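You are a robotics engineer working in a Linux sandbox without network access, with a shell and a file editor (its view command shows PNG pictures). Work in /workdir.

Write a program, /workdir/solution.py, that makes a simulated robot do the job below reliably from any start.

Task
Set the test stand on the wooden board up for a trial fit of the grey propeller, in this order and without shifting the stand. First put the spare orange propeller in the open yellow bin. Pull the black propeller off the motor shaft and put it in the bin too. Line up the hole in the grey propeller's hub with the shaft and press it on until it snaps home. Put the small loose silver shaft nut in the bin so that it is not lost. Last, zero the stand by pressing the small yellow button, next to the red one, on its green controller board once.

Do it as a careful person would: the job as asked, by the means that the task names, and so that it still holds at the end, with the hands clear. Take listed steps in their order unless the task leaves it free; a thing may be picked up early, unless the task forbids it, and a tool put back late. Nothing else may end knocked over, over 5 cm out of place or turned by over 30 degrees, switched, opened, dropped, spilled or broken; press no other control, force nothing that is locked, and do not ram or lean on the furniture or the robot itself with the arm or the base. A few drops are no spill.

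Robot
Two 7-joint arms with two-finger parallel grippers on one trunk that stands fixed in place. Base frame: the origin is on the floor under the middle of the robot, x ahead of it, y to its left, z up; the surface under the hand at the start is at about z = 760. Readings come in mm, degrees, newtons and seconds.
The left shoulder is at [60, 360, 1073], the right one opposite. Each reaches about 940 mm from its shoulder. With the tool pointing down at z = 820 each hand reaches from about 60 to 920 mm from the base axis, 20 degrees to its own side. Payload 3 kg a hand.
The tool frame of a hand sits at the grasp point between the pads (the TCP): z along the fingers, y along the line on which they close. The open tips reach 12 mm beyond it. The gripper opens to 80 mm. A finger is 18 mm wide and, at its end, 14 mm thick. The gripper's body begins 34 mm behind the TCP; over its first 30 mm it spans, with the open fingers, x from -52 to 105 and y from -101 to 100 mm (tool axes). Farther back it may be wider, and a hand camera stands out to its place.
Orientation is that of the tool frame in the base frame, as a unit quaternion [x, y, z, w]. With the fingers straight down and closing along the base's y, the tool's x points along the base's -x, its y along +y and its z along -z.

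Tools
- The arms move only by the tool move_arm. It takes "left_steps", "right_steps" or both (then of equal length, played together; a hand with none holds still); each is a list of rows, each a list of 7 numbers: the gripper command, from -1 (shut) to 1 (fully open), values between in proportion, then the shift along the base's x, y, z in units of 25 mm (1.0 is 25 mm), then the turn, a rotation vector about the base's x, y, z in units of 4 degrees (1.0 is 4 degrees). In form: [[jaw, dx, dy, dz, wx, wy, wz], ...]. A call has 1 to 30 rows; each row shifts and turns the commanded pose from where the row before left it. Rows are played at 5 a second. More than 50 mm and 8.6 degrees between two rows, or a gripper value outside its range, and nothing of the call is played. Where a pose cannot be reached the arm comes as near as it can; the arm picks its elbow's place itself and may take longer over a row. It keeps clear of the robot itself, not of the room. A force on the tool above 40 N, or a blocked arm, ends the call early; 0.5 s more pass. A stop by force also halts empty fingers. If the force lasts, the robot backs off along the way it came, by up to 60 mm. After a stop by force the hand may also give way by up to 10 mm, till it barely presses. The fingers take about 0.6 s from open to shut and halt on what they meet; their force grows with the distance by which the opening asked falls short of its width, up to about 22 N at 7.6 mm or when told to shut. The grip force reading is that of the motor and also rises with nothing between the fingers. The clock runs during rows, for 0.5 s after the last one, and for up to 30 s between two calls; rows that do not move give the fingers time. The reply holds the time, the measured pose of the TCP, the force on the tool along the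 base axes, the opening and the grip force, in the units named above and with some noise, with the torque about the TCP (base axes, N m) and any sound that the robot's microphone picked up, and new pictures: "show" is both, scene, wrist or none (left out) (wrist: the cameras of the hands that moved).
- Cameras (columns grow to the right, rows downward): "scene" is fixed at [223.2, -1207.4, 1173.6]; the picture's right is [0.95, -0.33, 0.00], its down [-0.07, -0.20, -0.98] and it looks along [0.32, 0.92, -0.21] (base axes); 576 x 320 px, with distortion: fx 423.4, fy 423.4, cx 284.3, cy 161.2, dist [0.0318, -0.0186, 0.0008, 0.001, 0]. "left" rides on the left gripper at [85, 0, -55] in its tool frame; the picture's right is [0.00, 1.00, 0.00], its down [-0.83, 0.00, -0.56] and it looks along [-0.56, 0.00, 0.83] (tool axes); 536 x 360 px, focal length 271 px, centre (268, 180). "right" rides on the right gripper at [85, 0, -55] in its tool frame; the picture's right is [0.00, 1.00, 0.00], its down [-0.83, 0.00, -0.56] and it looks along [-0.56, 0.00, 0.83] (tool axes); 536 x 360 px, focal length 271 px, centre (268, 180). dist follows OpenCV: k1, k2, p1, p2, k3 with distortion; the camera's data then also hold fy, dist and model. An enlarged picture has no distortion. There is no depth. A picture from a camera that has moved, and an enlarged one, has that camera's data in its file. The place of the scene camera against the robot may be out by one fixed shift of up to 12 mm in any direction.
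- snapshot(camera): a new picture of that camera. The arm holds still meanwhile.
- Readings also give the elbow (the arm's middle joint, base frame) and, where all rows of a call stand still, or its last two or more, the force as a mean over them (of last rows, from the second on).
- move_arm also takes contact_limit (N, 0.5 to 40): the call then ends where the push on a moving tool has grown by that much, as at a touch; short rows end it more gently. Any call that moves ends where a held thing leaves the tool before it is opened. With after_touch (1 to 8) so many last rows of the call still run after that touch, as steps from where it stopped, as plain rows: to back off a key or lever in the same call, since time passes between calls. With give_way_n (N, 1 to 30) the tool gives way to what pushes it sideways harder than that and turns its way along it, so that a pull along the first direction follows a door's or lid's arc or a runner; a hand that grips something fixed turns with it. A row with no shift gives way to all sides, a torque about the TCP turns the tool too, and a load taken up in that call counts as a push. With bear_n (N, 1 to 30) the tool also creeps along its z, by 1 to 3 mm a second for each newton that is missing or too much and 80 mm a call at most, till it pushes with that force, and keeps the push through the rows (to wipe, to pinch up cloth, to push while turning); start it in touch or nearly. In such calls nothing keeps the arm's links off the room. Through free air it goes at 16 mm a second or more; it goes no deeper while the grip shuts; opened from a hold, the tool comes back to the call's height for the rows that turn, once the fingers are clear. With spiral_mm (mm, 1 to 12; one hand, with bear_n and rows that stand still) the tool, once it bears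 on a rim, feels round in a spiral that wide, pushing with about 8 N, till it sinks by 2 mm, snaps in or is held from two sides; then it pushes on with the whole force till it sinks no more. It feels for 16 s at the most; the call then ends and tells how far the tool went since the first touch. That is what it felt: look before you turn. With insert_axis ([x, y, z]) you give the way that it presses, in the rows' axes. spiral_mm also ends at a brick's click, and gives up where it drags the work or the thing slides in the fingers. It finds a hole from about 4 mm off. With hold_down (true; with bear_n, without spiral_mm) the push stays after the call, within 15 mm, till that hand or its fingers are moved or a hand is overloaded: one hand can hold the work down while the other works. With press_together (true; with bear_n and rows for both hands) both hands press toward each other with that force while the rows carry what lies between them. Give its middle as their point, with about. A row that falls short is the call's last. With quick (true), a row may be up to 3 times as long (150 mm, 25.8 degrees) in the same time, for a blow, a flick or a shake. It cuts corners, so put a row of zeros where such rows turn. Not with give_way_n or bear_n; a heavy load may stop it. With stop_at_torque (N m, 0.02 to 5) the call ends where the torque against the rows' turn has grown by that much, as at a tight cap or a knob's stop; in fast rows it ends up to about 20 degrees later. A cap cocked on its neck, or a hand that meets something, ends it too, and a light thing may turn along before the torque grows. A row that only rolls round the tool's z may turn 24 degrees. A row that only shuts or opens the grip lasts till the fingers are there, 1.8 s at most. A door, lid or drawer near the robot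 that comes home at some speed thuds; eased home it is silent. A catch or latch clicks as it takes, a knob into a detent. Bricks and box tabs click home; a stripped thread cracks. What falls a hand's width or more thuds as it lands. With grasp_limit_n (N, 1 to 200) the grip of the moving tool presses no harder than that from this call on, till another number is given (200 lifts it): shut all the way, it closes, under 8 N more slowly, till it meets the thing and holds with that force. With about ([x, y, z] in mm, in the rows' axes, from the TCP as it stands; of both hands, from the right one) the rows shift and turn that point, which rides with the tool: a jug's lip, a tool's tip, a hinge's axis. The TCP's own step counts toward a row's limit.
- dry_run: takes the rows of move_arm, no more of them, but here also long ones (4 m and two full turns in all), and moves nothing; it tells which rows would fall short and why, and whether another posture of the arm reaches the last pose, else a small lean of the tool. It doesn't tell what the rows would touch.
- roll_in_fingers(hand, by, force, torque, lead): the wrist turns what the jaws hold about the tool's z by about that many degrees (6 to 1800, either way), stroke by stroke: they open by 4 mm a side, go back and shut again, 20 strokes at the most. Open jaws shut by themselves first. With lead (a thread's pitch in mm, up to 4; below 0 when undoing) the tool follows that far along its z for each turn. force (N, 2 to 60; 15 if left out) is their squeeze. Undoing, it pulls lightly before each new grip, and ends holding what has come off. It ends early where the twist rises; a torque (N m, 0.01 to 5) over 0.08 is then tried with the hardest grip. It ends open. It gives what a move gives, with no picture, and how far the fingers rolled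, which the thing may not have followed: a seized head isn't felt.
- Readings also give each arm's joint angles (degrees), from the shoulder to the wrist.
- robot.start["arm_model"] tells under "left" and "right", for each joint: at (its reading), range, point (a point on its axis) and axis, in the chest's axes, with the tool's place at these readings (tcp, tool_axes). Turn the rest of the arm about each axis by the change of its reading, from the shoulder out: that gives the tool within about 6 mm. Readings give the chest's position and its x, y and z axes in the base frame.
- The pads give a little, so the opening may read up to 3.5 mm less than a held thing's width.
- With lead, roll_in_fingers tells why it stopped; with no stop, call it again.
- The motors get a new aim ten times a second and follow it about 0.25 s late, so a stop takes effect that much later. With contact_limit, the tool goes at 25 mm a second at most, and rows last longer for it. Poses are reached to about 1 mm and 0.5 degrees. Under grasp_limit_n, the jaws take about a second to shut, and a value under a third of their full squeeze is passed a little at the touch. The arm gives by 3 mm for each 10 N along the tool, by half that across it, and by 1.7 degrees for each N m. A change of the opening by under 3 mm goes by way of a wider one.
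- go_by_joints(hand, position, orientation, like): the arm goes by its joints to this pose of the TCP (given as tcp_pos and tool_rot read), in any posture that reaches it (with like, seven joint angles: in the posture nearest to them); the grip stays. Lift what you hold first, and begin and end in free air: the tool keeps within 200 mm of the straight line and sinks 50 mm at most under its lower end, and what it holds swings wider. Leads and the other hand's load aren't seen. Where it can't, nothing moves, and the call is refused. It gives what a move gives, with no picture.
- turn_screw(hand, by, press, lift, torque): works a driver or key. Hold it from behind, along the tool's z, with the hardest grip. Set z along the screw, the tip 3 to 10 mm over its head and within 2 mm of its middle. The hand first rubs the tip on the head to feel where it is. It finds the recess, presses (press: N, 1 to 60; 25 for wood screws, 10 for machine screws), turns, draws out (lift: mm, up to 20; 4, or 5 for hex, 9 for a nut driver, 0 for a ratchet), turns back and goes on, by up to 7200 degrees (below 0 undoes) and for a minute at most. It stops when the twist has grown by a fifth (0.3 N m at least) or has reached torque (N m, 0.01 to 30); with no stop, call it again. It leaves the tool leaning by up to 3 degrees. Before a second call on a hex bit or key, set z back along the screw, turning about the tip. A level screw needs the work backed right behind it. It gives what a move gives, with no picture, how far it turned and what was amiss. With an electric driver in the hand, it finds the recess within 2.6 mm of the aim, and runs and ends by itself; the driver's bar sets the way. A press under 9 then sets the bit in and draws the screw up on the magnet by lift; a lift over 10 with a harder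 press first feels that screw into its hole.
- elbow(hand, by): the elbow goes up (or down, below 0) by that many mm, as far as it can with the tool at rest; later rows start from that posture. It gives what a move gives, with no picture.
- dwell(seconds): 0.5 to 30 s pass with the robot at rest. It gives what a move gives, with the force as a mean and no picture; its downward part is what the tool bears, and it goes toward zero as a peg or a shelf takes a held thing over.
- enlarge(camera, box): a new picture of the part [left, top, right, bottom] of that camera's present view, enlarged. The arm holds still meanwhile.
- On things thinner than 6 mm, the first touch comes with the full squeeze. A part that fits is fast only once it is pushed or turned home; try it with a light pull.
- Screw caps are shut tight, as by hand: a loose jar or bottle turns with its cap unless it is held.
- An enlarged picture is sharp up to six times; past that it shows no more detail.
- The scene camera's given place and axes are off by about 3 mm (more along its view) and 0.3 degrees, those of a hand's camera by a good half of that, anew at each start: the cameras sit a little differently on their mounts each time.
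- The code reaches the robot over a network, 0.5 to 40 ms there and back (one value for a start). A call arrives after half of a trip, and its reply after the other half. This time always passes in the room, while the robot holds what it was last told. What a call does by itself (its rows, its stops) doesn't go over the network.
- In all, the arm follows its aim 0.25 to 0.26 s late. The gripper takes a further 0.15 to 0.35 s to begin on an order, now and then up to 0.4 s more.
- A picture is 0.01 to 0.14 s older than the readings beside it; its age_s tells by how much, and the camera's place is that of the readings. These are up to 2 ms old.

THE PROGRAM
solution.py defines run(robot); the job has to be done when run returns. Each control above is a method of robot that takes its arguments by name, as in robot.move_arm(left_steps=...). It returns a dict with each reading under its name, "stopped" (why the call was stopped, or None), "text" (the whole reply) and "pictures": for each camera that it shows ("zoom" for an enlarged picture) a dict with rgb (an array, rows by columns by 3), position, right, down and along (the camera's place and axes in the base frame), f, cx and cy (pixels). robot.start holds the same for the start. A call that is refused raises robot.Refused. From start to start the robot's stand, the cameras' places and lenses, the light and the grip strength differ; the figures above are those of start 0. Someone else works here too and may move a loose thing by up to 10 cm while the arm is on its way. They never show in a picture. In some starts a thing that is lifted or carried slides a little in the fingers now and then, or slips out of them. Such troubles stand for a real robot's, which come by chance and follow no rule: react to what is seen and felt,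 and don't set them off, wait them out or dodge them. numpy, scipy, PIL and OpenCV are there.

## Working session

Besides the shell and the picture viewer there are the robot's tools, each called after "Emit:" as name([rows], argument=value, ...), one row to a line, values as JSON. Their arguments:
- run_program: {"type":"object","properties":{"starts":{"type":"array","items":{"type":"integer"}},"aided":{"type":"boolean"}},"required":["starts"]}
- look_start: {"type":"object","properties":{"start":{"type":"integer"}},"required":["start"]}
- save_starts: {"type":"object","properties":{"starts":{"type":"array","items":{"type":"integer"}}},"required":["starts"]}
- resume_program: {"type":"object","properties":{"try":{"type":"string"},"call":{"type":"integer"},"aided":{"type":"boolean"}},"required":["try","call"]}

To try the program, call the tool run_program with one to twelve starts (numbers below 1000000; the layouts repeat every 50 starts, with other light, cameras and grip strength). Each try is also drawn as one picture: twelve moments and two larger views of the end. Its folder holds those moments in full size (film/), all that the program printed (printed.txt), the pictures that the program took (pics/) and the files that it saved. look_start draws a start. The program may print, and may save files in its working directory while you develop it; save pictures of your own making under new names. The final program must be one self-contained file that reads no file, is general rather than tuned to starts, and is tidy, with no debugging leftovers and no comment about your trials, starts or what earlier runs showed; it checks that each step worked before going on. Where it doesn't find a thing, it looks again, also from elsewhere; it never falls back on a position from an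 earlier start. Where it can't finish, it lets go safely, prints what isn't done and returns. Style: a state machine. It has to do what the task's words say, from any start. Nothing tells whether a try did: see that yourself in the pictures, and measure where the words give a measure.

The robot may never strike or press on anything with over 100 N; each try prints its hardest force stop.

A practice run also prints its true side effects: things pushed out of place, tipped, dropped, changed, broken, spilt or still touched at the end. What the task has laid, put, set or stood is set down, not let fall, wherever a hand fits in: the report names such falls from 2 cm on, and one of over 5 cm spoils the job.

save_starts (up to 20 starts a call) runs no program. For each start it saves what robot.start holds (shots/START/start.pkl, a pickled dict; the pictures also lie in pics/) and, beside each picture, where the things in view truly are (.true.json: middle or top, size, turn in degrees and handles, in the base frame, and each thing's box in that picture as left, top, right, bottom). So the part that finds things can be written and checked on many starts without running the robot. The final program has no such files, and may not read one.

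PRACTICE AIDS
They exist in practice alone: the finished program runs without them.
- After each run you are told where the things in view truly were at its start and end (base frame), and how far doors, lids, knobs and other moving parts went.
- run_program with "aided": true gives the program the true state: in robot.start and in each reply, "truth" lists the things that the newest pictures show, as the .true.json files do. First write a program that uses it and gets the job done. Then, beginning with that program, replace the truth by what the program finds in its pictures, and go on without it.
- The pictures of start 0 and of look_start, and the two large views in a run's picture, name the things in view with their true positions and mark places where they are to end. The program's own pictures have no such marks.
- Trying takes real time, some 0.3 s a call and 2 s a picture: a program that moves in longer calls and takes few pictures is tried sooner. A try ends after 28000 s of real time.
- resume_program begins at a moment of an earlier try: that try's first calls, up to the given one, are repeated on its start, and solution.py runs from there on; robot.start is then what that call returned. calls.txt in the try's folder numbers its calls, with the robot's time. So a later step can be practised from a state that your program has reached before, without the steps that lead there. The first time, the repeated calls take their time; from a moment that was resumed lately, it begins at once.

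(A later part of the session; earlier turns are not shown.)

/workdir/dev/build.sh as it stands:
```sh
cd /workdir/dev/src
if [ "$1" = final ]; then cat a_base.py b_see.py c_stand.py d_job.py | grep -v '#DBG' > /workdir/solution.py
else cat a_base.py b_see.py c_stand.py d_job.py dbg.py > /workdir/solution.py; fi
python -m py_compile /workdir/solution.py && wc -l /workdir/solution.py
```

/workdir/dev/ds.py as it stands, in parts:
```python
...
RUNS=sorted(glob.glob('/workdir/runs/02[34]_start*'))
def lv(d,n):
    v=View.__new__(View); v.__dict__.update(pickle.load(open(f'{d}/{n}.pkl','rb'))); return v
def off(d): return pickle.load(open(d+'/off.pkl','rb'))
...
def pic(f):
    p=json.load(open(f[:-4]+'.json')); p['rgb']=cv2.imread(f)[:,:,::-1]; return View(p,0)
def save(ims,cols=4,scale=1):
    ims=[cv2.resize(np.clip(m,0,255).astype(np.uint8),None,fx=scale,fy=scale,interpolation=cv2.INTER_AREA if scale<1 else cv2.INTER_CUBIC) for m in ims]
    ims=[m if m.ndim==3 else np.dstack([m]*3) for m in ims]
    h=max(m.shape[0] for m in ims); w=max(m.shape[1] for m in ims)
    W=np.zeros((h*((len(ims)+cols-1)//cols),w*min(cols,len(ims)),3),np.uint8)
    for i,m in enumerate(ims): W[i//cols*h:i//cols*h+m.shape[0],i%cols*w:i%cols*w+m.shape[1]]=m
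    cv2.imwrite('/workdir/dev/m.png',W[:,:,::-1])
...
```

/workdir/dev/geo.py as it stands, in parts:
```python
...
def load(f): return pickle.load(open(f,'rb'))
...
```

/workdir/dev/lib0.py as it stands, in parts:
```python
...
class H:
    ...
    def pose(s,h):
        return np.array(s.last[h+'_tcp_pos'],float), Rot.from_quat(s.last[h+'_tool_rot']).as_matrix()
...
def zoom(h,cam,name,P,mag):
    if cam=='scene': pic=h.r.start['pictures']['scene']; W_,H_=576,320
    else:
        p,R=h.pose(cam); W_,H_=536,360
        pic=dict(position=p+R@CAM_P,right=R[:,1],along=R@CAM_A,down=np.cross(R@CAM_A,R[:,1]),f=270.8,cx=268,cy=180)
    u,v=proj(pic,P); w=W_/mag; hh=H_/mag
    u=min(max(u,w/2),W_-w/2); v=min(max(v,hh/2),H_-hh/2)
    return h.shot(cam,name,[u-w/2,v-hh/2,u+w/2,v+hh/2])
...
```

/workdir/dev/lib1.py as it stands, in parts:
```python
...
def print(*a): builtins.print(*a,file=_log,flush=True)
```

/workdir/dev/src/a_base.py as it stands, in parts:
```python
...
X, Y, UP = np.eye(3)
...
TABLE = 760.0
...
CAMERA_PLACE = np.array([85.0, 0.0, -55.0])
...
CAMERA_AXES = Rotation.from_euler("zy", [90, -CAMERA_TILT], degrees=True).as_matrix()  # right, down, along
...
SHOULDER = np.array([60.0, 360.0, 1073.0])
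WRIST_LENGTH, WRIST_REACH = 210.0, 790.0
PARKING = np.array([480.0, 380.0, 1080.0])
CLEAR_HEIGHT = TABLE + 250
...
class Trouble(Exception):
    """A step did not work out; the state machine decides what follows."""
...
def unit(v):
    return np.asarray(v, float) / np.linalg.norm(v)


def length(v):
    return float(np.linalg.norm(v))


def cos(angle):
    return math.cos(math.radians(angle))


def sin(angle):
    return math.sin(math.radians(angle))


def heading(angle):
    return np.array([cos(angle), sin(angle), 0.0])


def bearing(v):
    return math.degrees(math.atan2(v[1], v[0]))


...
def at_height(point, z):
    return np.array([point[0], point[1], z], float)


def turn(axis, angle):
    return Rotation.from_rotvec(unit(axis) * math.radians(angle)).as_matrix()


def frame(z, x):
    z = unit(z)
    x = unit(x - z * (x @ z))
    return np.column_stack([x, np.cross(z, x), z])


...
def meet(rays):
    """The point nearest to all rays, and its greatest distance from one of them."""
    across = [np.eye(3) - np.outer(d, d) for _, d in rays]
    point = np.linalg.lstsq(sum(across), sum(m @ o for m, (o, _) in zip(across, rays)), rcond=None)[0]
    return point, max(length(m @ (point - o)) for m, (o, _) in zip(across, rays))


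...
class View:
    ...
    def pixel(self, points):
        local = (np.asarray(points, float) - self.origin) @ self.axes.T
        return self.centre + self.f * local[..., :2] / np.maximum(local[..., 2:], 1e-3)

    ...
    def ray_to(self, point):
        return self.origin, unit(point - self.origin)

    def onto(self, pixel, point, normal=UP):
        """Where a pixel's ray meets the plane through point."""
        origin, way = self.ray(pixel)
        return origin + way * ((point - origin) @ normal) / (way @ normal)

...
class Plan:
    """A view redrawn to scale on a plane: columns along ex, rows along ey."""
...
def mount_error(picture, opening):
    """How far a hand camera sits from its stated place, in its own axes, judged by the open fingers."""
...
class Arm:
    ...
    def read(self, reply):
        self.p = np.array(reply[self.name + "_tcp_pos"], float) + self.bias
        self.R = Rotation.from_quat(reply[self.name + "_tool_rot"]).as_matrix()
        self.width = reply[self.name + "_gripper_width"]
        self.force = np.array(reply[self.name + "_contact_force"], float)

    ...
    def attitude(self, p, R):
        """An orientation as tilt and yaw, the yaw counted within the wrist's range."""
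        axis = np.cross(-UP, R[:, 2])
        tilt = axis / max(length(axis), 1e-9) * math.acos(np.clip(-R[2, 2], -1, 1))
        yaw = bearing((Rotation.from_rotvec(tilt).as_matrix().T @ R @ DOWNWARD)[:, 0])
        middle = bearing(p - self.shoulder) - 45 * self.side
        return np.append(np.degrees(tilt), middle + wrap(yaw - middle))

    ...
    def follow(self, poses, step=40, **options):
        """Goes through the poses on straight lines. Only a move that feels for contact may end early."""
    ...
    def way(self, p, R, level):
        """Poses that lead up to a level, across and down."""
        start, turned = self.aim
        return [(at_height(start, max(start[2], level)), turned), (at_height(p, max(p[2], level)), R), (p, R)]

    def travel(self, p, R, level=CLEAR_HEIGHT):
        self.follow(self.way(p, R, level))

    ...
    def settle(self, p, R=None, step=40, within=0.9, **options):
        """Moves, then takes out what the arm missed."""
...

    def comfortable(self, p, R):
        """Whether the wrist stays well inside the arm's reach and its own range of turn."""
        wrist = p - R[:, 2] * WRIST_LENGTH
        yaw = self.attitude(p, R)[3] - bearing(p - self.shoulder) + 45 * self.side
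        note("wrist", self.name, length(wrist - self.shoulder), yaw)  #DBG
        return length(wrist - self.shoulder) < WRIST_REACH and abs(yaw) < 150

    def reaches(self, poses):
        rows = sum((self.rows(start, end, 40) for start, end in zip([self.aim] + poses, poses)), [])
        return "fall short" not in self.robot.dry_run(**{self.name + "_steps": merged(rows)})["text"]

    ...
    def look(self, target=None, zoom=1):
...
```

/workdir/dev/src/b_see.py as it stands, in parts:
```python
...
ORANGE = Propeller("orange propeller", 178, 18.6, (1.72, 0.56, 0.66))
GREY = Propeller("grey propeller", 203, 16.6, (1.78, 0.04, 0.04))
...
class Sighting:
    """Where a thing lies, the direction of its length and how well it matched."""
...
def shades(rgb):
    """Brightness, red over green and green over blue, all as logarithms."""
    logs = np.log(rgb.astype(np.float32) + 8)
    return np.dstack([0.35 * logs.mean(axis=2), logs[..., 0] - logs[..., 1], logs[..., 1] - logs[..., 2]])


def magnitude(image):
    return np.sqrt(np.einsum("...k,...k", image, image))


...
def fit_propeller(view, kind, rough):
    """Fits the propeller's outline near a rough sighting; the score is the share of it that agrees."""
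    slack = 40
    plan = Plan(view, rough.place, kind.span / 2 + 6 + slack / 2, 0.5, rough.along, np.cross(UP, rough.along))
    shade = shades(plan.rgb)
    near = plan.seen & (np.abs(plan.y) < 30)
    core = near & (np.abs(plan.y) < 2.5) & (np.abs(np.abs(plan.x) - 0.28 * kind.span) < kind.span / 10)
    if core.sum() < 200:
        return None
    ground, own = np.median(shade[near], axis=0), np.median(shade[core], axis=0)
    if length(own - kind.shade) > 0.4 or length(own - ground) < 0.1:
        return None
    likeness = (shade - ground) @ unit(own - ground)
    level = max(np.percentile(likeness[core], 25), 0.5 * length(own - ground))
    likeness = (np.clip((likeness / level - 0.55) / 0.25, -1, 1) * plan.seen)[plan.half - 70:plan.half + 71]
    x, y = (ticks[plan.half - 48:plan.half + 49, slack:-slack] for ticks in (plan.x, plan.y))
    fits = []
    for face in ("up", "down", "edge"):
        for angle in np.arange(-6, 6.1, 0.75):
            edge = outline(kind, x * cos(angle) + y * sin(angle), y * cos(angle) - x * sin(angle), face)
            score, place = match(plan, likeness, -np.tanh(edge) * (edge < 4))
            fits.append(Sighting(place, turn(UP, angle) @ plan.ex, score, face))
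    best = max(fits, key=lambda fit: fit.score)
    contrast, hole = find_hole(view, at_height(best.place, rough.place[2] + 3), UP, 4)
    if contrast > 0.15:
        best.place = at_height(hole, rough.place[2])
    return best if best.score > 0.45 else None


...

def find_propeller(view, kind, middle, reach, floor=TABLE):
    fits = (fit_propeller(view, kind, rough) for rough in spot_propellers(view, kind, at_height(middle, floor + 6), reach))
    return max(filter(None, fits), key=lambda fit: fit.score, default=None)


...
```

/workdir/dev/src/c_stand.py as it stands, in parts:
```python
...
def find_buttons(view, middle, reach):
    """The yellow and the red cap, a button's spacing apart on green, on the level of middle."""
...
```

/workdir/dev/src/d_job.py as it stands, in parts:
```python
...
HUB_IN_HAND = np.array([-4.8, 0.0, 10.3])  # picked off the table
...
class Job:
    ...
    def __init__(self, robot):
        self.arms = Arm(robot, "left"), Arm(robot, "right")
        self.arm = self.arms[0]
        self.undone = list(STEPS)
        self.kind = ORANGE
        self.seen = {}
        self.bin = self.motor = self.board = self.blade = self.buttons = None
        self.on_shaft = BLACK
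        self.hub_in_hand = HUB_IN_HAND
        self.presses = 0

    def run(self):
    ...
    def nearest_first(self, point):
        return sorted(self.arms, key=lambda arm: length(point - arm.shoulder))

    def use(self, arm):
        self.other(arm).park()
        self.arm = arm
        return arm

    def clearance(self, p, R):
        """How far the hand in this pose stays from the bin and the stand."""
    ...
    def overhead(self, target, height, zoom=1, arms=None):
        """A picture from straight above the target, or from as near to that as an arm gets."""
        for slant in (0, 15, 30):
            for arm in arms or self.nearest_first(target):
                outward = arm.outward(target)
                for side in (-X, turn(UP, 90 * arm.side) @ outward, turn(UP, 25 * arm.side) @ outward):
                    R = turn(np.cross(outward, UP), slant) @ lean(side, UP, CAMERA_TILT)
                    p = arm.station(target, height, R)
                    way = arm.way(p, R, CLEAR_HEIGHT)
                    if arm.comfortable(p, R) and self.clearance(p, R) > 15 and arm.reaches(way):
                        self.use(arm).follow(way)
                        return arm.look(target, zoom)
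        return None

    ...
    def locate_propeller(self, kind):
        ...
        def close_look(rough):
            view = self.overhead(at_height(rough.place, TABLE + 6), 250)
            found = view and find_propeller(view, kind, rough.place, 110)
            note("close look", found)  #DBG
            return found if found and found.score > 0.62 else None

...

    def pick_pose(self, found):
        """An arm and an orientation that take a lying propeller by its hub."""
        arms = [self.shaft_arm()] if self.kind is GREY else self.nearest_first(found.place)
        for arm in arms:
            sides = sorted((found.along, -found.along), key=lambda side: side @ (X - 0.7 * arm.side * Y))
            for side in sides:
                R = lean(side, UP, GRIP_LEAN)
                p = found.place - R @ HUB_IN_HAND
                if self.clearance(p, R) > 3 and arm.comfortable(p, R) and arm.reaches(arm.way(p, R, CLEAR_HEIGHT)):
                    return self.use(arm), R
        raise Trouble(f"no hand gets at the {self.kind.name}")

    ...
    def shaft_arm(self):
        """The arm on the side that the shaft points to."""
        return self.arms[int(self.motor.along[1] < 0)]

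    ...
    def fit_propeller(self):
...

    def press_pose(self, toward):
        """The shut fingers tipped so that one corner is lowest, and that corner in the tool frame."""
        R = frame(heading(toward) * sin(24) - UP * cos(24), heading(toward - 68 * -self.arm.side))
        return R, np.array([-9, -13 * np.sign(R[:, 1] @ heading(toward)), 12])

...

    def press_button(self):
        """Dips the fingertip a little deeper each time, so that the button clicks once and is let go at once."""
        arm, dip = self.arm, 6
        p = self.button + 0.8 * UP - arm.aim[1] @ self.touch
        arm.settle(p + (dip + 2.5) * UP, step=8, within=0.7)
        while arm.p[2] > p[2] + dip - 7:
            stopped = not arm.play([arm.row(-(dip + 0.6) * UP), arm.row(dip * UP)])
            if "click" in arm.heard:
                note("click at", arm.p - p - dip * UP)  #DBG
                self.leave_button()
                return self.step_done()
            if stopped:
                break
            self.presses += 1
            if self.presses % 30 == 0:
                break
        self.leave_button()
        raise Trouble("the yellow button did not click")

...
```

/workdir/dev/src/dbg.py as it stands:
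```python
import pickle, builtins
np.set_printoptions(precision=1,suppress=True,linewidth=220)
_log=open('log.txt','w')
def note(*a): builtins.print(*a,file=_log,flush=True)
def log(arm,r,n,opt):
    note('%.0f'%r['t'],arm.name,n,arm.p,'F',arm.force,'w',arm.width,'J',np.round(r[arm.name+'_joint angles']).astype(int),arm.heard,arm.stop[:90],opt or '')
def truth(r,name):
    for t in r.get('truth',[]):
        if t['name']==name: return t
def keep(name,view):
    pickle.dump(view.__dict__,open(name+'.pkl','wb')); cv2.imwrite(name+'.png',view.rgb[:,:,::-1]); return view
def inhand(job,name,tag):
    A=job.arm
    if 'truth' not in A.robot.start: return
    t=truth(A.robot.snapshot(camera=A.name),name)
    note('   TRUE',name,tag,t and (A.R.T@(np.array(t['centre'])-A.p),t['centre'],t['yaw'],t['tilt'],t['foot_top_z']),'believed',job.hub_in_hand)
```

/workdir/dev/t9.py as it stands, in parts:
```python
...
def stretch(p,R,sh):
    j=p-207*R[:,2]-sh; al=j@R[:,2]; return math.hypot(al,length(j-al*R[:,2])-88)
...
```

```bash
cd /workdir/dev; python - <<'E'
s=open('src/a_base.py').read()
a=s.index('    def comfortable'); b=s.index('    def reaches')
s=s[:a]+'''    def stretch(self, p, R):
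        """The distance from the shoulder to the wrist in a pose."""
        joint = p - R[:, 2] * WRIST_LENGTH - self.shoulder
        return math.hypot(joint @ R[:, 2], length(np.cross(joint, R[:, 2])) - WRIST_OFFSET)

    def comfortable(self, p, R):
        """Whether the wrist stays inside the arm's reach and its own range of turn."""
        yaw = self.attitude(p, R)[3] - bearing(p - self.shoulder) + 45 * self.side
        return self.stretch(p, R) < FULL_STRETCH - 8 and abs(yaw) < 150

'''+s[b:]
s=s.replace("WRIST_LENGTH, WRIST_REACH = 210.0, 790.0","WRIST_LENGTH, WRIST_OFFSET, FULL_STRETCH = 207.0, 88.0, 719.0")
open('src/a_base.py','w').write(s)
s=open('src/d_job.py').read()
a=s.index('    def press_pose'); b=s.index('    def press_button')
s=s[:a]+'''    def press_pose(self, target, toward):
        """The pose that puts a spot near one corner of the shut fingertips on target, with that corner lowest."""
        for slant in range(23, 29):
            R = frame(heading(toward) * sin(slant) - UP * cos(slant), heading(toward + 68 * self.arm.side))
            p = target - R @ [-4, -11 * np.sign(R[:, 1] @ heading(toward)), 12]
            if self.arm.stretch(p - 4 * UP, R) < FULL_STRETCH - 5:
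                break
        return p, R

    def find_button(self):
        """Finds the yellow cap beside the red one and fixes its place from three sides."""
        arm = self.use(self.nearest_first(self.board)[0])
        arm.jaw = -1
        middle, outward = at_height(self.board, TABLE + 25), arm.outward(self.board)
        p, R = self.press_pose(middle, bearing(outward) - 8 * arm.side)
        arm.travel(p + 170 * UP - 30 * outward + 30 * at_height(R[:, 0], 0), R, TABLE + 260)
        view = arm.look(middle, 2)
        caps = find_buttons(view, middle, 60)
        if caps is None:
            self.motor = None
            raise Trouble("the yellow button was not found")
        yellow, red = caps
        rays = [view.ray_to(yellow)]
        self.press_heading = bearing(red - yellow) + 41 * arm.side
        p, R = self.press_pose(yellow, self.press_heading)
        for shift in (105 * UP - 90 * outward + 30 * at_height(R[:, 0], 0), 28 * UP):
            arm.follow([(at_height(p + shift, p[2] + 105), R), (p + shift, R)])
            view = arm.look(yellow, 4)
            caps = find_buttons(view, yellow, 25)
            if caps is None:
                raise Trouble("the yellow button went out of sight")
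            rays.append(view.ray_to(caps[0]))
        middle, miss = meet(rays)
        self.button = view.onto(view.pixel(caps[0]), middle) + 0.8 * UP
        note("button", self.button, middle, miss)  #DBG
        if miss > 1.5 or length(self.button - yellow) > 10:
            raise Trouble("the looks at the yellow button disagree")
        return "press_button"

'''+s[b:]
s=s.replace('''        p = self.button + 0.8 * UP - arm.aim[1] @ self.touch
        arm.settle(p + (dip + 2.5) * UP, step=8, within=0.7)
        while arm.p[2] > p[2] + dip - 7:
''','''        p, R = self.press_pose(self.button, self.press_heading)
        arm.settle(p + (dip + 2) * UP, R, step=8, within=0.7)
        for _ in range(24):
''').replace('''            if stopped:
                break
            self.presses += 1
            if self.presses % 30 == 0:
                break
''','''            if stopped or arm.p[2] < p[2] + dip - 7:
                break
''').replace("        self.presses = 0\n","").replace("self.blade = self.buttons = None","self.blade = self.button = self.press_heading = None")
open('src/d_job.py','w').write(s)
E
bash build.sh
```

```text
1287 /workdir/solution.py
```

Emit:
run_program(starts=[0], aided=true)

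```text
start 0: the program ran to its end; ended at 278 s after 155 calls; force stops 0; side effects: none; picture: runs/025_start0/film.png
truly, at the start (base frame, mm): orange propeller middle [550.0, -270.0, 765.0], turned -90.0 degrees; parts bin middle [550.0, 180.0, 822.0], turned -90.0 degrees; motor bell middle [827.0, -113.0, 874.0], turned to 0.0 degrees (shut 0.0, open 360.0); black propeller middle [811.0, -97.0, 874.0], turned -134.0 degrees; spinner nut middle [643.0, -170.0, 765.0], turned -90.0 degrees; grey propeller middle [580.0, -50.0, 765.0], turned 0.0 degrees; pliers middle [785.0, 217.0, 768.0], turned -8.0 degrees; marker pen middle [460.0, -450.0, 769.0], turned -90.0 degrees
truly, at the end (base frame, mm): orange propeller middle [563.0, 171.0, 769.0], turned 40.0 degrees; parts bin middle [550.0, 180.0, 822.0], turned -90.0 degrees; motor bell middle [827.0, -113.0, 874.0], turned to -0.3 degrees (shut 0.0, open 360.0); black propeller middle [543.0, 182.0, 769.0], turned 157.0 degrees; spinner nut middle [643.0, -170.0, 765.0], turned -90.0 degrees; marker pen middle [460.0, -450.0, 769.0], turned -90.0 degrees; 4 mm hex key middle [730.0, -465.0, 762.0], turned -70.0 degrees; plug adapter middle [781.0, 347.0, 764.0], turned -75.0 degrees
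truly, parts that move: motor bell turns from 0 (shut) to 360 (open) degrees: 0 at the start, -0.3 to 0 on the way, -0.3 at the end; zero button slides from 0 (shut) to 1 (open) mm: -0 at the start, -0 to -0 on the way, -0 at the end
fetch_propeller: no hand gets at the grey propeller
fetch_propeller: no hand gets at the grey propeller
fetch_propeller: no hand gets at the grey propeller
fetch_propeller: no hand gets at the grey propeller
fetch_propeller: no hand gets at the grey propeller
fetch_propeller: no hand gets at the grey propeller
fetch_propeller: no hand gets at the grey propeller
Not done: the grey propeller is not on the shaft; the shaft nut is not in the bin; the stand is not zeroed
```

```bash
cd /workdir; cat > dev/lg.sh <<'E'
# lg.sh run [from] : notes only
grep -v '^[0-9]' /workdir/runs/$1/log.txt | sed 's/Sighting//g; s/array//g; s/place=//g; s/along=//g; s/np.float32//g; s/score=//g; s/\(0\.[0-9][0-9]\)[0-9]*/\1/g; s/, face=.up.//g; s/  */ /g' | cut -c1-${2:-170}
E
bash dev/lg.sh 025_start0 | head -45; grep -n "stopped\|touch\|reach\|force" runs/025_start0/log.txt | cut -c1-200 | head
```

```text
>>>> survey orange
{'orange propeller': (([ 550.2, -269.3, 766. ]), ([-0., 1., 0.]), 0.61), 'grey propeller': (([580. , -49.8, 766. ]), ([1., 0., 0.]), 0.88), 'shaft nut': (([ 644.5, -170. 
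motor (([810.3, -96.9, 874. ]), ([-0.7, 0.7, 0. ]), 0.74)
>>>> fetch_propeller orange
close look (([ 550.3, -269.7, 766. ]), ([-0., 1., 0.]), 0.63)
near (([ 549.1, -269.8, 766. ]), ([-0., 1., 0.]), 0.73)
 TRUE orange propeller picked (([-4.1, -0.5, 9.6]), [550.0, -270.0, 765.0], -90.0, 0, [760.0, 770.0]) believed [-4.5 0. 9.9]
>>>> hand_over orange
 TRUE orange propeller giving (([-4.7, 0.5, 9.7]), [535.0, -201.0, 861.0], 132.0, 45, [849.0, 873.0]) believed [-4.5 0. 9.9]
 TRUE orange propeller taken (([-61.8, -0. , 45.6]), [535.0, -201.0, 860.0], 131.0, 27, [851.0, 870.0]) believed [-4.5 0. 9.9]
>>>> lay_in_bin orange
 TRUE orange propeller over bin (([-61.7, -2.9, 46.1]), [548.0, 184.0, 832.0], 19.0, 75, [772.0, 891.0]) believed [-4.5 0. 9.9]
 TRUE orange propeller down (([-63.1, -3. , 43.5]), [547.0, 182.0, 811.0], 19.0, 75, [755.0, 867.0]) believed [-4.5 0. 9.9]
>>>> check_bin orange
in bin (([562.8, 169.7, 770. ]), ([0.8, 0.6, 0. ]), 0.83)
>>>> measure_shaft black
shaft [-0.7 -0.8 0.3] [0.5 0.5 0.7]
>>>> pull_propeller black
shaft [-0.2 -0.2 -0.3]
 TRUE black propeller pulled (([-4.8, 1. , 6.2]), [787.0, -77.0, 874.0], -134.0, 90, [797.0, 951.0]) believed [-3.4 0. 5.2]
>>>> hand_over black
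 TRUE black propeller giving (([-5.4, 0.1, 6.5]), [536.0, -201.0, 858.0], -95.0, 45, [777.0, 940.0]) believed [-3.4 0. 5.2]
 TRUE black propeller taken (([-82.2, 1.1, 50.1]), [534.0, -199.0, 860.0], -105.0, 62, [760.0, 960.0]) believed [-3.4 0. 5.2]
>>>> lay_in_bin black
 TRUE black propeller over bin (([-82. , 0. , 49.8]), [547.0, 177.0, 835.0], 168.0, 105, [741.0, 930.0]) believed [-3.4 0. 5.2]
 TRUE black propeller down (([-84. , -0.1, 44.5]), [549.0, 178.0, 813.0], 173.0, 106, [716.0, 911.0]) believed [-3.4 0. 5.2]
>>>> check_bin black
in bin (([540.4, 180.4, 770. ]), ([0.9, 0.4, 0. ]), 0.67, face='down')
>>>> fetch_propeller grey
close look (([580.1, -49.9, 766. ]), ([1., 0., 0.]), 0.94)
>>>> recover grey
>>>> fetch_propeller grey
close look (([580.1, -49.5, 766. ]), ([1., 0., 0.]), 0.95)
>>>> recover grey
>>>> fetch_propeller grey
close look (([580. , -49.7, 766. ]), ([1., 0., 0.]), 0.95)
>>>> recover grey
>>>> fetch_propeller grey
close look (([580.1, -49.5, 766. ]), ([1., 0., 0.]), 0.95)
>>>> recover grey
>>>> fetch_propeller grey
close look (([580.2, -49.6, 766. ]), ([1., 0., 0.]), 0.95)
>>>> recover grey
>>>> fetch_propeller grey
close look (([580.2, -49.5, 766. ]), ([1., 0., 0.]), 0.95)
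23:71 right 10 [ 549.4 -265.9  774.4] F [0.2 0.3 0.5] w 32.3 J [ 15  31   4 124 -49  49 -31]  stopped in row 8 (right hand): the force on the tool changed by as much as was asked; the  {'contact_limit
```

```bash
cd /workdir/dev; ls ../runs/025_start0/pics | grep png | tr '\n' ' ' | cut -c1-700; cat > v9.py <<'E'
exec(open('/workdir/dev/ds.py').read())
fs=sorted(glob.glob('/workdir/runs/025_start0/pics/*.png'))
fs=[f for f in fs if '/000_' not in f]
ims=[cv2.imread(f)[:,:,::-1] for f in fs[:24]]
save(ims,6,0.48)
E
python v9.py
```

```text
000_left.png 000_right.png 000_scene.png 006_right.png 012_left.png 015_left.png 019_right.png 025_zoom.png 026_zoom.png 032_right.png 036_right.png 045_right.png 057_right.png 065_left.png 070_left.png 072_left.png 078_left.png 081_zoom.png 082_left.png 084_zoom.png 093_left.png 102_left.png 111_right.png 113_right.png 115_right.png 121_left.png 126_right.png 136_right.png 145_right.png 154_right.png 163_right.png 172_right.png 180_right.png 
```

View /workdir/dev/m.png

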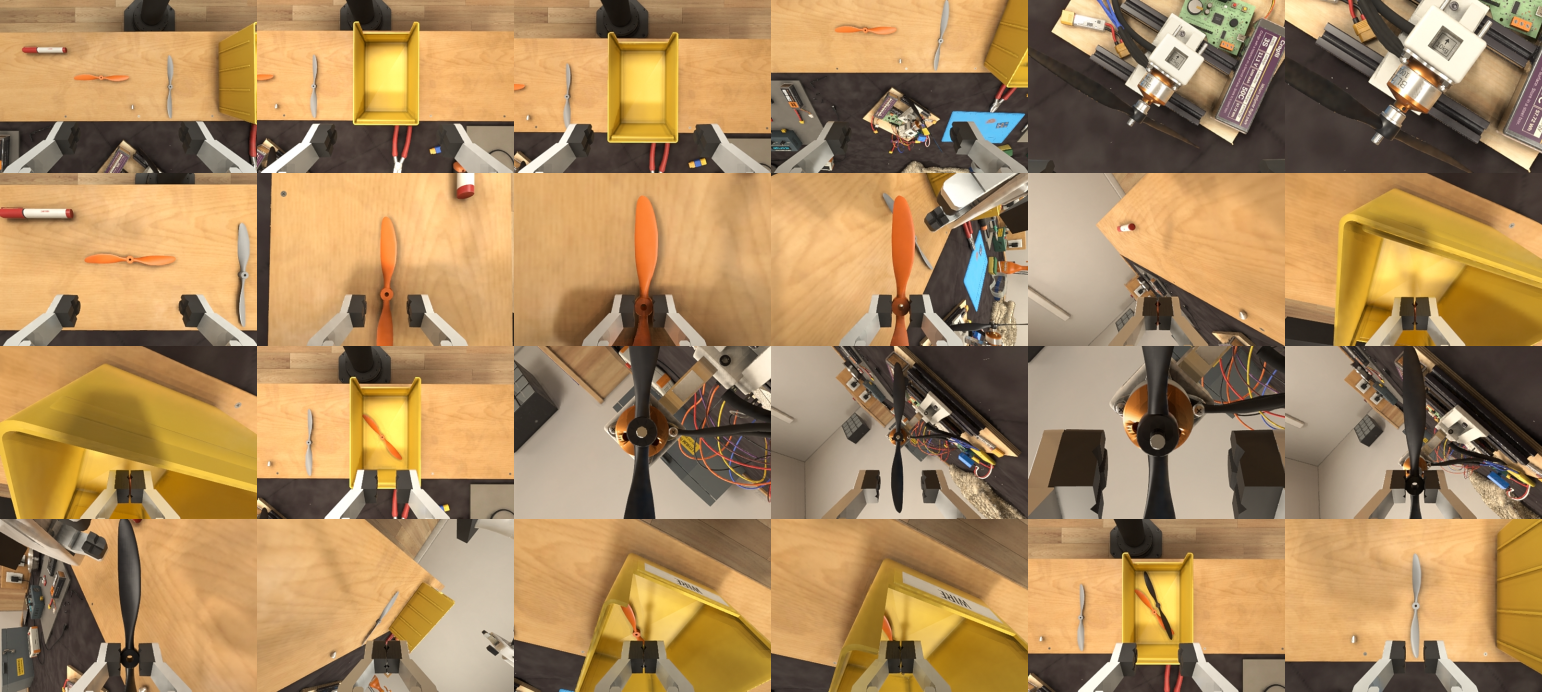

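```bash
cd /workdir/dev; cat > t10.py <<'E'
exec(open('/workdir/dev/ds.py').read())
v=pic('/workdir/runs/025_start0/pics/032_right.png')
p=Plan(v,np.array([550,-270,766.]),110,0.4,Y,-X); F=shades(p.rgb)
near=p.seen&(abs(p.y)<30); core=near&(abs(p.y)<2.5)&(abs(abs(p.x)-50)<18)
g,w=np.median(F[near],0),np.median(F[core],0); print(g,w)
lk=(F-g)@unit(w-g); lv_=max(np.percentile(lk[core],25),.5*length(w-g)); print(lv_)
sl=slice(p.half-60,p.half+60)
save([p.rgb[sl],np.clip(lk[sl]/lv_,0,1)*255,np.clip((F[sl,:,1]-g[1])*900,0,255)],3,0.9)
E
python t10.py
```

```text
[1.82 0.26 0.41] [1.73 0.57 0.79]
0.3748555353169881
```

View /workdir/dev/m.png

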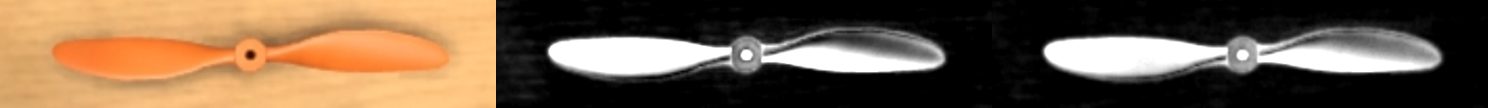

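```bash
cd /workdir/dev; sed -i 's|(likeness / level - 0.55) / 0.25|(likeness / level - 0.36) / 0.2|' src/b_see.py
python - <<'E'
s=open('/workdir/dev/src/d_job.py').read()
s=s.replace('''                p = found.place - R @ HUB_IN_HAND
                if self.clearance(p, R) > 3 and arm.comfortable(p, R) and arm.reaches(arm.way(p, R, CLEAR_HEIGHT)):
                    return self.use(arm), R
''','''                p = found.place - R @ HUB_IN_HAND
                if self.clearance(p, R) > 3 and arm.comfortable(p, R) and self.use(arm).reaches(arm.way(p, R, TABLE + 190)):
                    return arm, R
''')
s=s.replace('''self.clearance(p, R) > 15 and arm.reaches(way):
                        self.use(arm).follow(way)
''','''self.clearance(p, R) > 15 and self.use(arm).reaches(way):
                        arm.follow(way)
''')
s=s.replace('''view = self.overhead(at_height(rough.place, TABLE + 6), 250)''','''view = self.overhead(at_height(rough.place, TABLE + 6), 250, arms=self.picking_arms(rough.place))''')
s=s.replace('''        arms = [self.shaft_arm()] if self.kind is GREY else self.nearest_first(found.place)
        for arm in arms:
''','''        for arm in self.picking_arms(found.place):
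''')
s=s.replace('''    def pick_pose(self''','''    def picking_arms(self, place):
        return [self.shaft_arm()] if self.kind is GREY else self.nearest_first(place)

    def pick_pose(self''')
open('/workdir/dev/src/d_job.py','w').write(s)
E
cat > t6.py <<'E'
exec(open('/workdir/dev/ds.py').read())
def f(s,c): return None if s is None else '%s %.0f %.2f %s'%(np.round((s.place-c)[:2],1),bearing(s.along),s.score,s.face)
print(f(fit_propeller(pic('/workdir/runs/025_start0/pics/032_right.png'),ORANGE,Sighting(np.array([552,-265,766.]),Y,0)),[550,-270,765]))
for d in RUNS[::2]:
    o=off(d); O=Sighting(o+[552,-265,766],Y,0); G=Sighting(o+[585,-52,766],X,0)
    print([f(fit_propeller(lv(d,n),k,r),r.place) for n,k,r in (('sv_right',ORANGE,O),('orange',ORANGE,O),('sv_right',GREY,G),('grey',GREY,G))])
E
python t6.py; bash build.sh
```

```text
[-0.2  1.1] 90 0.79 up
['[-1.3 -5. ] 90 0.85 up', '[-1.8 -4.6] 90 0.92 up', '[-4.1  1.2] -1 0.82 up', '[-6.1  2.6] -1 0.92 up']
['[-1.2 -4.6] 90 0.76 up', '[-1.6 -5.2] 90 0.92 up', '[-4.6  1.9] -1 0.81 up', '[-5.8  1.7] 0 0.93 up']
['[-1.2 -5.8] 91 0.63 up', '[-1.5 -4.9] 90 0.73 up', '[-4.8  0.6] 0 0.67 up', '[-6.5  2.2] 0 0.92 up']
['[-2.2 -3.9] 90 0.78 up', '[-2.4 -5.1] 90 0.93 up', None, '[-5.5  0.5] 0 0.91 up']
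['[-1.9 -6. ] 90 0.82 up', '[-1.6 -5.6] 90 0.91 up', '[-5.3  0.3] 0 0.82 up', '[-5.1  2.8] 0 0.91 up']
['[-2.8 -4.6] 89 0.77 up', '[-2.3 -5.4] 90 0.93 up', '[-5.3  2.5] -1 0.79 up', '[-5.6  0.4] 0 0.94 up']
1289 /workdir/solution.py
```

Emit:
run_program(starts=[11], aided=true)

```text
start 11: the program ran to its end; ended at 211 s after 123 calls; force stops 0; side effects: prop grey is still touched; picture: runs/026_start11/film.png
truly, at the start (base frame, mm): orange propeller middle [550.0, -220.0, 765.0], turned -90.0 degrees; parts bin middle [550.0, 230.0, 822.0], turned -90.0 degrees; motor bell middle [827.0, -63.0, 874.0], turned to 0.0 degrees (shut 0.0, open 360.0); black propeller middle [811.0, -47.0, 874.0], turned -134.0 degrees; spinner nut middle [643.0, -120.0, 765.0], turned -90.0 degrees; marker pen middle [460.0, -400.0, 769.0], turned -90.0 degrees; pliers middle [785.0, 267.0, 768.0], turned -8.0 degrees; grey propeller middle [580.0, 0.0, 765.0], turned 0.0 degrees
truly, at the end (base frame, mm): parts bin middle [551.0, 231.0, 822.0], turned -90.0 degrees; motor bell middle [827.0, -63.0, 874.0], turned to -0.5 degrees (shut 0.0, open 360.0); spinner nut middle [643.0, -120.0, 765.0], turned -90.0 degrees; grey propeller middle [570.0, -169.0, 973.0], turned 1.0 degrees; marker pen middle [460.0, -400.0, 769.0], turned -90.0 degrees; big battery middle [830.0, -180.0, 781.0], turned 148.0 degrees; 4 mm hex key middle [730.0, -415.0, 762.0], turned -70.0 degrees; thrust stand middle [917.0, -115.0, 825.0], turned -90.0 degrees; controller board middle [904.0, -147.0, 784.0], turned -29.0 degrees; balance wire middle [918.0, -217.0, 780.0]; balance wire middle [918.0, -217.0, 778.0]; balance wire middle [918.0, -218.0, 776.0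]; jumper wire middle [960.0, -102.0, 824.0]; jumper wire middle [968.0, -140.0, 832.0]; taped harness middle [931.0, -39.0, 794.0]; battery lead middle [937.0, -238.0, 774.0]
truly, parts that move: motor bell turns from 0 (shut) to 360 (open) degrees: 0 at the start, -0.5 to 0 on the way, -0.5 at the end; zero button slides from 0 (shut) to 1 (open) mm: -0 at the start, -0 to -0 on the way, -0 at the end
fit_propeller: the grey propeller has slid in the fingers
recover: the left arm was stopped (out of reach)
recover: the left arm was stopped (out of reach)
recover: the left arm was stopped (out of reach)
recover: the left arm was stopped (out of reach)
recover: the left arm was stopped (out of reach)
recover: the left arm was stopped (out of reach)
finish: the left arm was stopped (out of reach)
finish: the left arm was stopped (out of reach)
finish: the left arm was stopped (out of reach)
Not done: the grey propeller is not on the shaft; the shaft nut is not in the bin; the stand is not zeroed
```

```bash
cd /workdir; bash dev/lg.sh 026_start11 | sed -n '8,50p'; grep -n -B6 -m1 "out of reach" runs/026_start11/log.txt | cut -c1-150
```

```text
>>>> hand_over orange
 TRUE orange propeller giving (([-5.2, 0.7, 9.1]), [536.0, -151.0, 861.0], 132.0, 45, [850.0, 872.0]) believed [-5.1 0. 9.7]
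 TRUE orange propeller taken (([-61. , -1.9, 46.9]), [535.0, -151.0, 861.0], 131.0, 28, [851.0, 871.0]) believed [-5.1 0. 9.7]
>>>> lay_in_bin orange
 TRUE orange propeller over bin (([-62.5, -0.5, 46. ]), [551.0, 230.0, 833.0], 19.0, 75, [773.0, 892.0]) believed [-5.1 0. 9.7]
 TRUE orange propeller down (([-63.3, 0.3, 44.9]), [551.0, 230.0, 812.0], 19.0, 75, [755.0, 869.0]) believed [-5.1 0. 9.7]
>>>> check_bin orange
in bin (([563.3, 226.7, 770. ]), ([0.9, 0.4, 0. ]), 0.81)
>>>> measure_shaft black
shaft [0.6 0.6 0.9] [0.5 0.5 0.7]
>>>> pull_propeller black
shaft [ 0.1 0.1 -0.2]
 TRUE black propeller pulled (([-2.4, -0.6, 6.6]), [788.0, -26.0, 876.0], -134.0, 90, [798.0, 954.0]) believed [-3.4 0. 5.2]
>>>> hand_over black
 TRUE black propeller giving (([-2.1, -0.3, 6.7]), [529.0, -151.0, 860.0], -96.0, 45, [778.0, 941.0]) believed [-3.4 0. 5.2]
 TRUE black propeller taken (([-80.6, 0.3, 45.8]), [529.0, -151.0, 861.0], -106.0, 62, [761.0, 961.0]) believed [-3.4 0. 5.2]
>>>> lay_in_bin black
 TRUE black propeller over bin (([-80. , 0.2, 45.5]), [545.0, 227.0, 833.0], 167.0, 105, [738.0, 927.0]) believed [-3.4 0. 5.2]
 TRUE black propeller down (([-81.9, 0.1, 42.4]), [545.0, 230.0, 814.0], 171.0, 106, [716.0, 911.0]) believed [-3.4 0. 5.2]
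>>>> check_bin black
in bin (([535., 240., 770.]), ([0.8, 0.5, 0. ]), 0.67, face='down')
>>>> fetch_propeller grey
close look (([580.4, 1. , 766. ]), ([1., 0., 0.]), 0.92)
near (([580.8, 0.9, 766. ]), ([1., 0., 0.]), 0.72)
 TRUE grey propeller picked (([-4.2, -1. , 11.2]), [580.0, 0.0, 765.0], 0.0, 0, [760.0, 769.0]) believed [-5.1 -0. 11.2]
>>>> fit_propeller grey
flange [-0.2 -0.2 -0.4]
hole 0.22 [ 1.6 -5.3 1.2]
 TRUE grey propeller before fit (([-3.7, -0.8, 11.9]), [789.0, -25.0, 874.0], 46.0, 89, [794.0, 955.0]) believed [-5.1 -0. 11.2]
>>>> recover grey
>>>> recover grey
>>>> recover grey
>>>> recover grey
>>>> recover grey
>>>> recover grey
105-flange [-0.2 -0.2 -0.4]
106-197 left 3 [782.7 -14.3 876.3] F [-1.   0.6  0.3] w 13.0 J [ -8  63  46  81  60  19 -70]   
107-hole 0.22194904088974 [ 1.6 -5.3  1.2]
108-   TRUE grey propeller before fit (array([-3.7, -0.8, 11.9]), [789.0, -25.0, 874.0], 46.0, 89, [794.0, 955.0]) believed [-5.1 -0.  11.2]
109->>>> recover grey
110-199 left 9 [750.2  16.2 877.2] F [ 0.  -0.7  0.2] w 13.0 J [-16  60  51  92  65  17 -78]   
111:203 left 21 [ 561.5 -184.9  950.9] F [ 0.6 -0.6 -0.8] w 13.0 J [ 37  70  12  25  13 103  42]  out of reach 
```

```bash
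cd /workdir/dev; cat > v9.py <<'E'
exec(open('/workdir/dev/ds.py').read())
fs=sorted(glob.glob('/workdir/runs/026_start11/pics/*.png'))
save([cv2.imread(f)[:,:,::-1] for f in fs[-5:]],3,0.8)
E
python v9.py
```

```text
(no output)
```

View /workdir/dev/m.png

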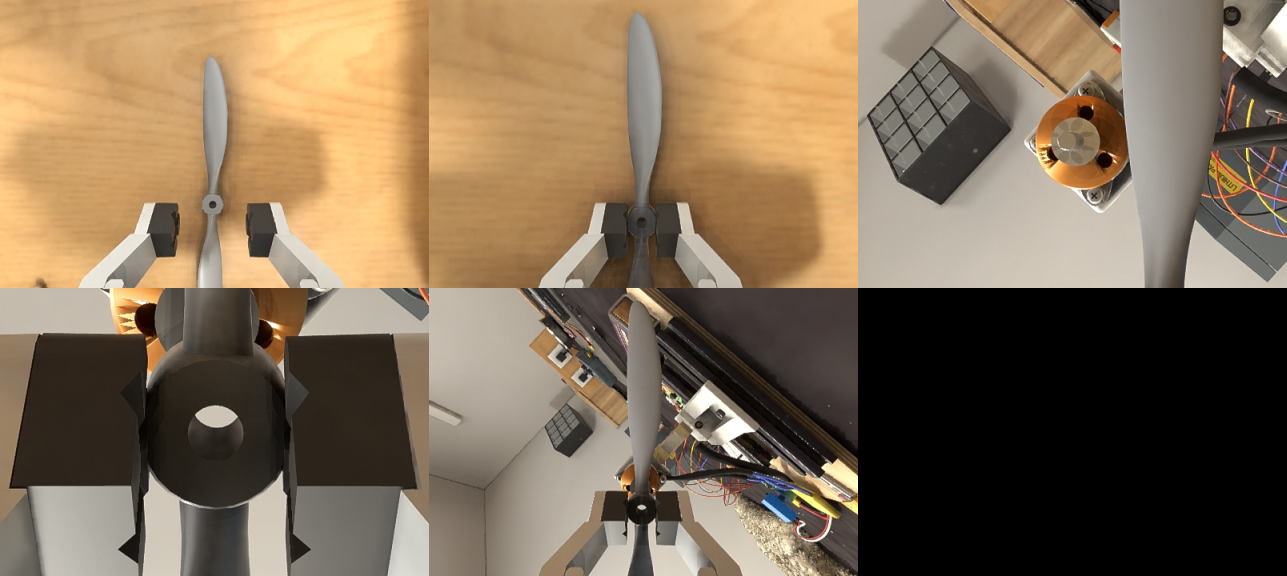

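```bash
cd /workdir/dev; python - <<'E'
s=open('src/b_see.py').read()
s=s.replace('''def find_propeller(''','''def fit_hub(view, middle, axes):
    """Fits the rim and both ends of the bore to a held hub, seen a little from the side of its first axis.

    The axes run along the blades, across them and out of the hub's face. Gives the shift from
    middle along them, the tilt about the second one, and how clearly the weakest edge shows.
    """
    light = np.log(view.rgb.mean(axis=2, dtype=np.float32) + 8)
    circles = [(HOLE_RADIUS, 1, np.arange(0, 360, 10)), (HOLE_RADIUS, -1, np.arange(150, 211, 5)),
               (HUB_RADIUS, 1, np.r_[-40:41:8, 120:241:6])]

    def edges(poses, blur):
        smooth = cv2.GaussianBlur(light, (0, 0), blur)
        slope = np.dstack([cv2.Sobel(smooth, -1, 1, 0), cv2.Sobel(smooth, -1, 0, 1)]) * blur
        tilt = np.radians(poses[:, 3, None, None])
        ahead, out = np.cos(tilt) * axes[0] - np.sin(tilt) * axes[2], np.sin(tilt) * axes[0] + np.cos(tilt) * axes[2]
        strengths = []
        for radius, end, angles in circles:
            centre = (middle + poses[:, :3] @ axes)[:, None] + out * end * HUB_LENGTH / 2
            angles = np.radians(angles)[:, None]
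            pixels = view.pixel(centre + radius * (np.cos(angles) * ahead + np.sin(angles) * axes[1]))
            normals = pixels - view.pixel(centre)
            across = (cv2.remap(slope, pixels.astype(np.float32), None, cv2.INTER_LINEAR) * normals).sum(axis=2)
            across = np.abs(across) / magnitude(normals)
            strengths.append((across / (across + 0.6)).mean(axis=1))
        return np.array(strengths)

    best = np.zeros(4)
    for counts, steps, blur in (((26, 4, 2, 4), (0.3, 0.3, 3, 3), 3), ((8, 2, 4, 4), (0.15, 0.15, 0.8, 1), 1.5),
                                ((5, 2, 4, 4), (0.05, 0.05, 0.25, 0.3), 1.2)):
        ticks = [np.arange(-count, count + 1) * step for count, step in zip(counts, steps)]
        poses = best + np.stack(np.meshgrid(*ticks), -1).reshape(-1, 4)
        strengths = edges(poses, blur)
        index = np.argmax([1, 0.5, 1] @ strengths)
        best = poses[index]
    return best[:3], best[3], strengths[:, index].min()


def find_propeller(''')
open('src/b_see.py','w').write(s)
E
cat > t11.py <<'E'
exec(open('/workdir/dev/ds.py').read())
import time
f=sorted(glob.glob('/workdir/runs/026_start11/pics/*zoom.png'))[-1]
log_=open('/workdir/runs/026_start11/log.txt').read()
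p0=json.load(open('/workdir/runs/026_start11/pics/000_left.json')); p0['rgb']=cv2.imread('/workdir/runs/026_start11/pics/000_left.png')[:,:,::-1]
m=CAMERA_AXES@mount_error(p0,80.); print(m)
pl=json.load(open(sorted(glob.glob('/workdir/runs/026_start11/pics/*left.json'))[-1]))
R=np.array([pl['right'],pl['down'],pl['along']]).T@CAMERA_AXES.T
v=pic(f); p=v.origin-R@CAMERA_PLACE; v.origin=v.origin+R@m
HA=np.array([sin(35),0,-cos(35)]); axes=np.array([R@[cos(35),0,sin(35)],R[:,1],R@HA])
for HOLE_RADIUS,HUB_RADIUS,HUB_LENGTH in ((2.5,6.7,9),(2.55,6.7,9),(2.6,6.7,9),(2.5,6.5,9),(2.55,6.5,9),(2.55,6.3,9),(2.55,6.5,8.5),(2.6,6.5,9)):
    t=time.time(); r=fit_hub(v,p+R@[-5.1,0,11.2],axes); print(HOLE_RADIUS,HUB_RADIUS,HUB_LENGTH,r,'%.1f'%(time.time()-t))
im=np.clip((v.rgb/255.)**.5*255,0,255).astype(np.uint8).copy()
c=p+R@[-5.1,0,11.2]+r[0]@axes
for rad,e in ((HOLE_RADIUS,1),(HOLE_RADIUS,-1),(HUB_RADIUS,1)):
    for a in range(0,360,12):
        q=v.pixel(c+(turn(axes[1],r[1])@(axes[2]*e*4.5+rad*(cos(a)*axes[0]+sin(a)*axes[1])))); cv2.circle(im,tuple(int(round(x)) for x in q),0,(255,0,0))
save([im[40:320,130:400]],1,2)
E
python t11.py
```

```text
[ 0.1   0.72 -0.59]
2.5 6.7 9 (array([ 0.9, -0.1,  2.2]), np.float64(0.3), np.float64(0.6192464315722739)) 1.2
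2.55 6.7 9 (array([ 1.  , -0.05,  2.45]), np.float64(0.0), np.float64(0.6289516991147525)) 0.5
2.6 6.7 9 (array([ 0.95, -0.05,  2.2 ]), np.float64(-0.3), np.float64(0.6063357043250014)) 0.5
2.5 6.5 9 (array([ 1.9 , -0.05,  5.1 ]), np.float64(0.4), np.float64(0.6279172105333992)) 0.5
2.55 6.5 9 (array([ 1.75, -0.05,  4.6 ]), np.float64(0.3), np.float64(0.5944407360801158)) 0.5
2.55 6.3 9 (array([ 2.65, -0.05,  7.3 ]), np.float64(0.0), np.float64(0.44575600155299483)) 0.7
2.55 6.5 8.5 (array([ 2.1 , -0.05,  5.65]), np.float64(-0.8999999999999999), np.float64(0.5741063527162489)) 0.5
2.6 6.5 9 (array([ 1.75, -0.05,  4.6 ]), np.float64(0.0), np.float64(0.49888181135231313)) 0.5
```

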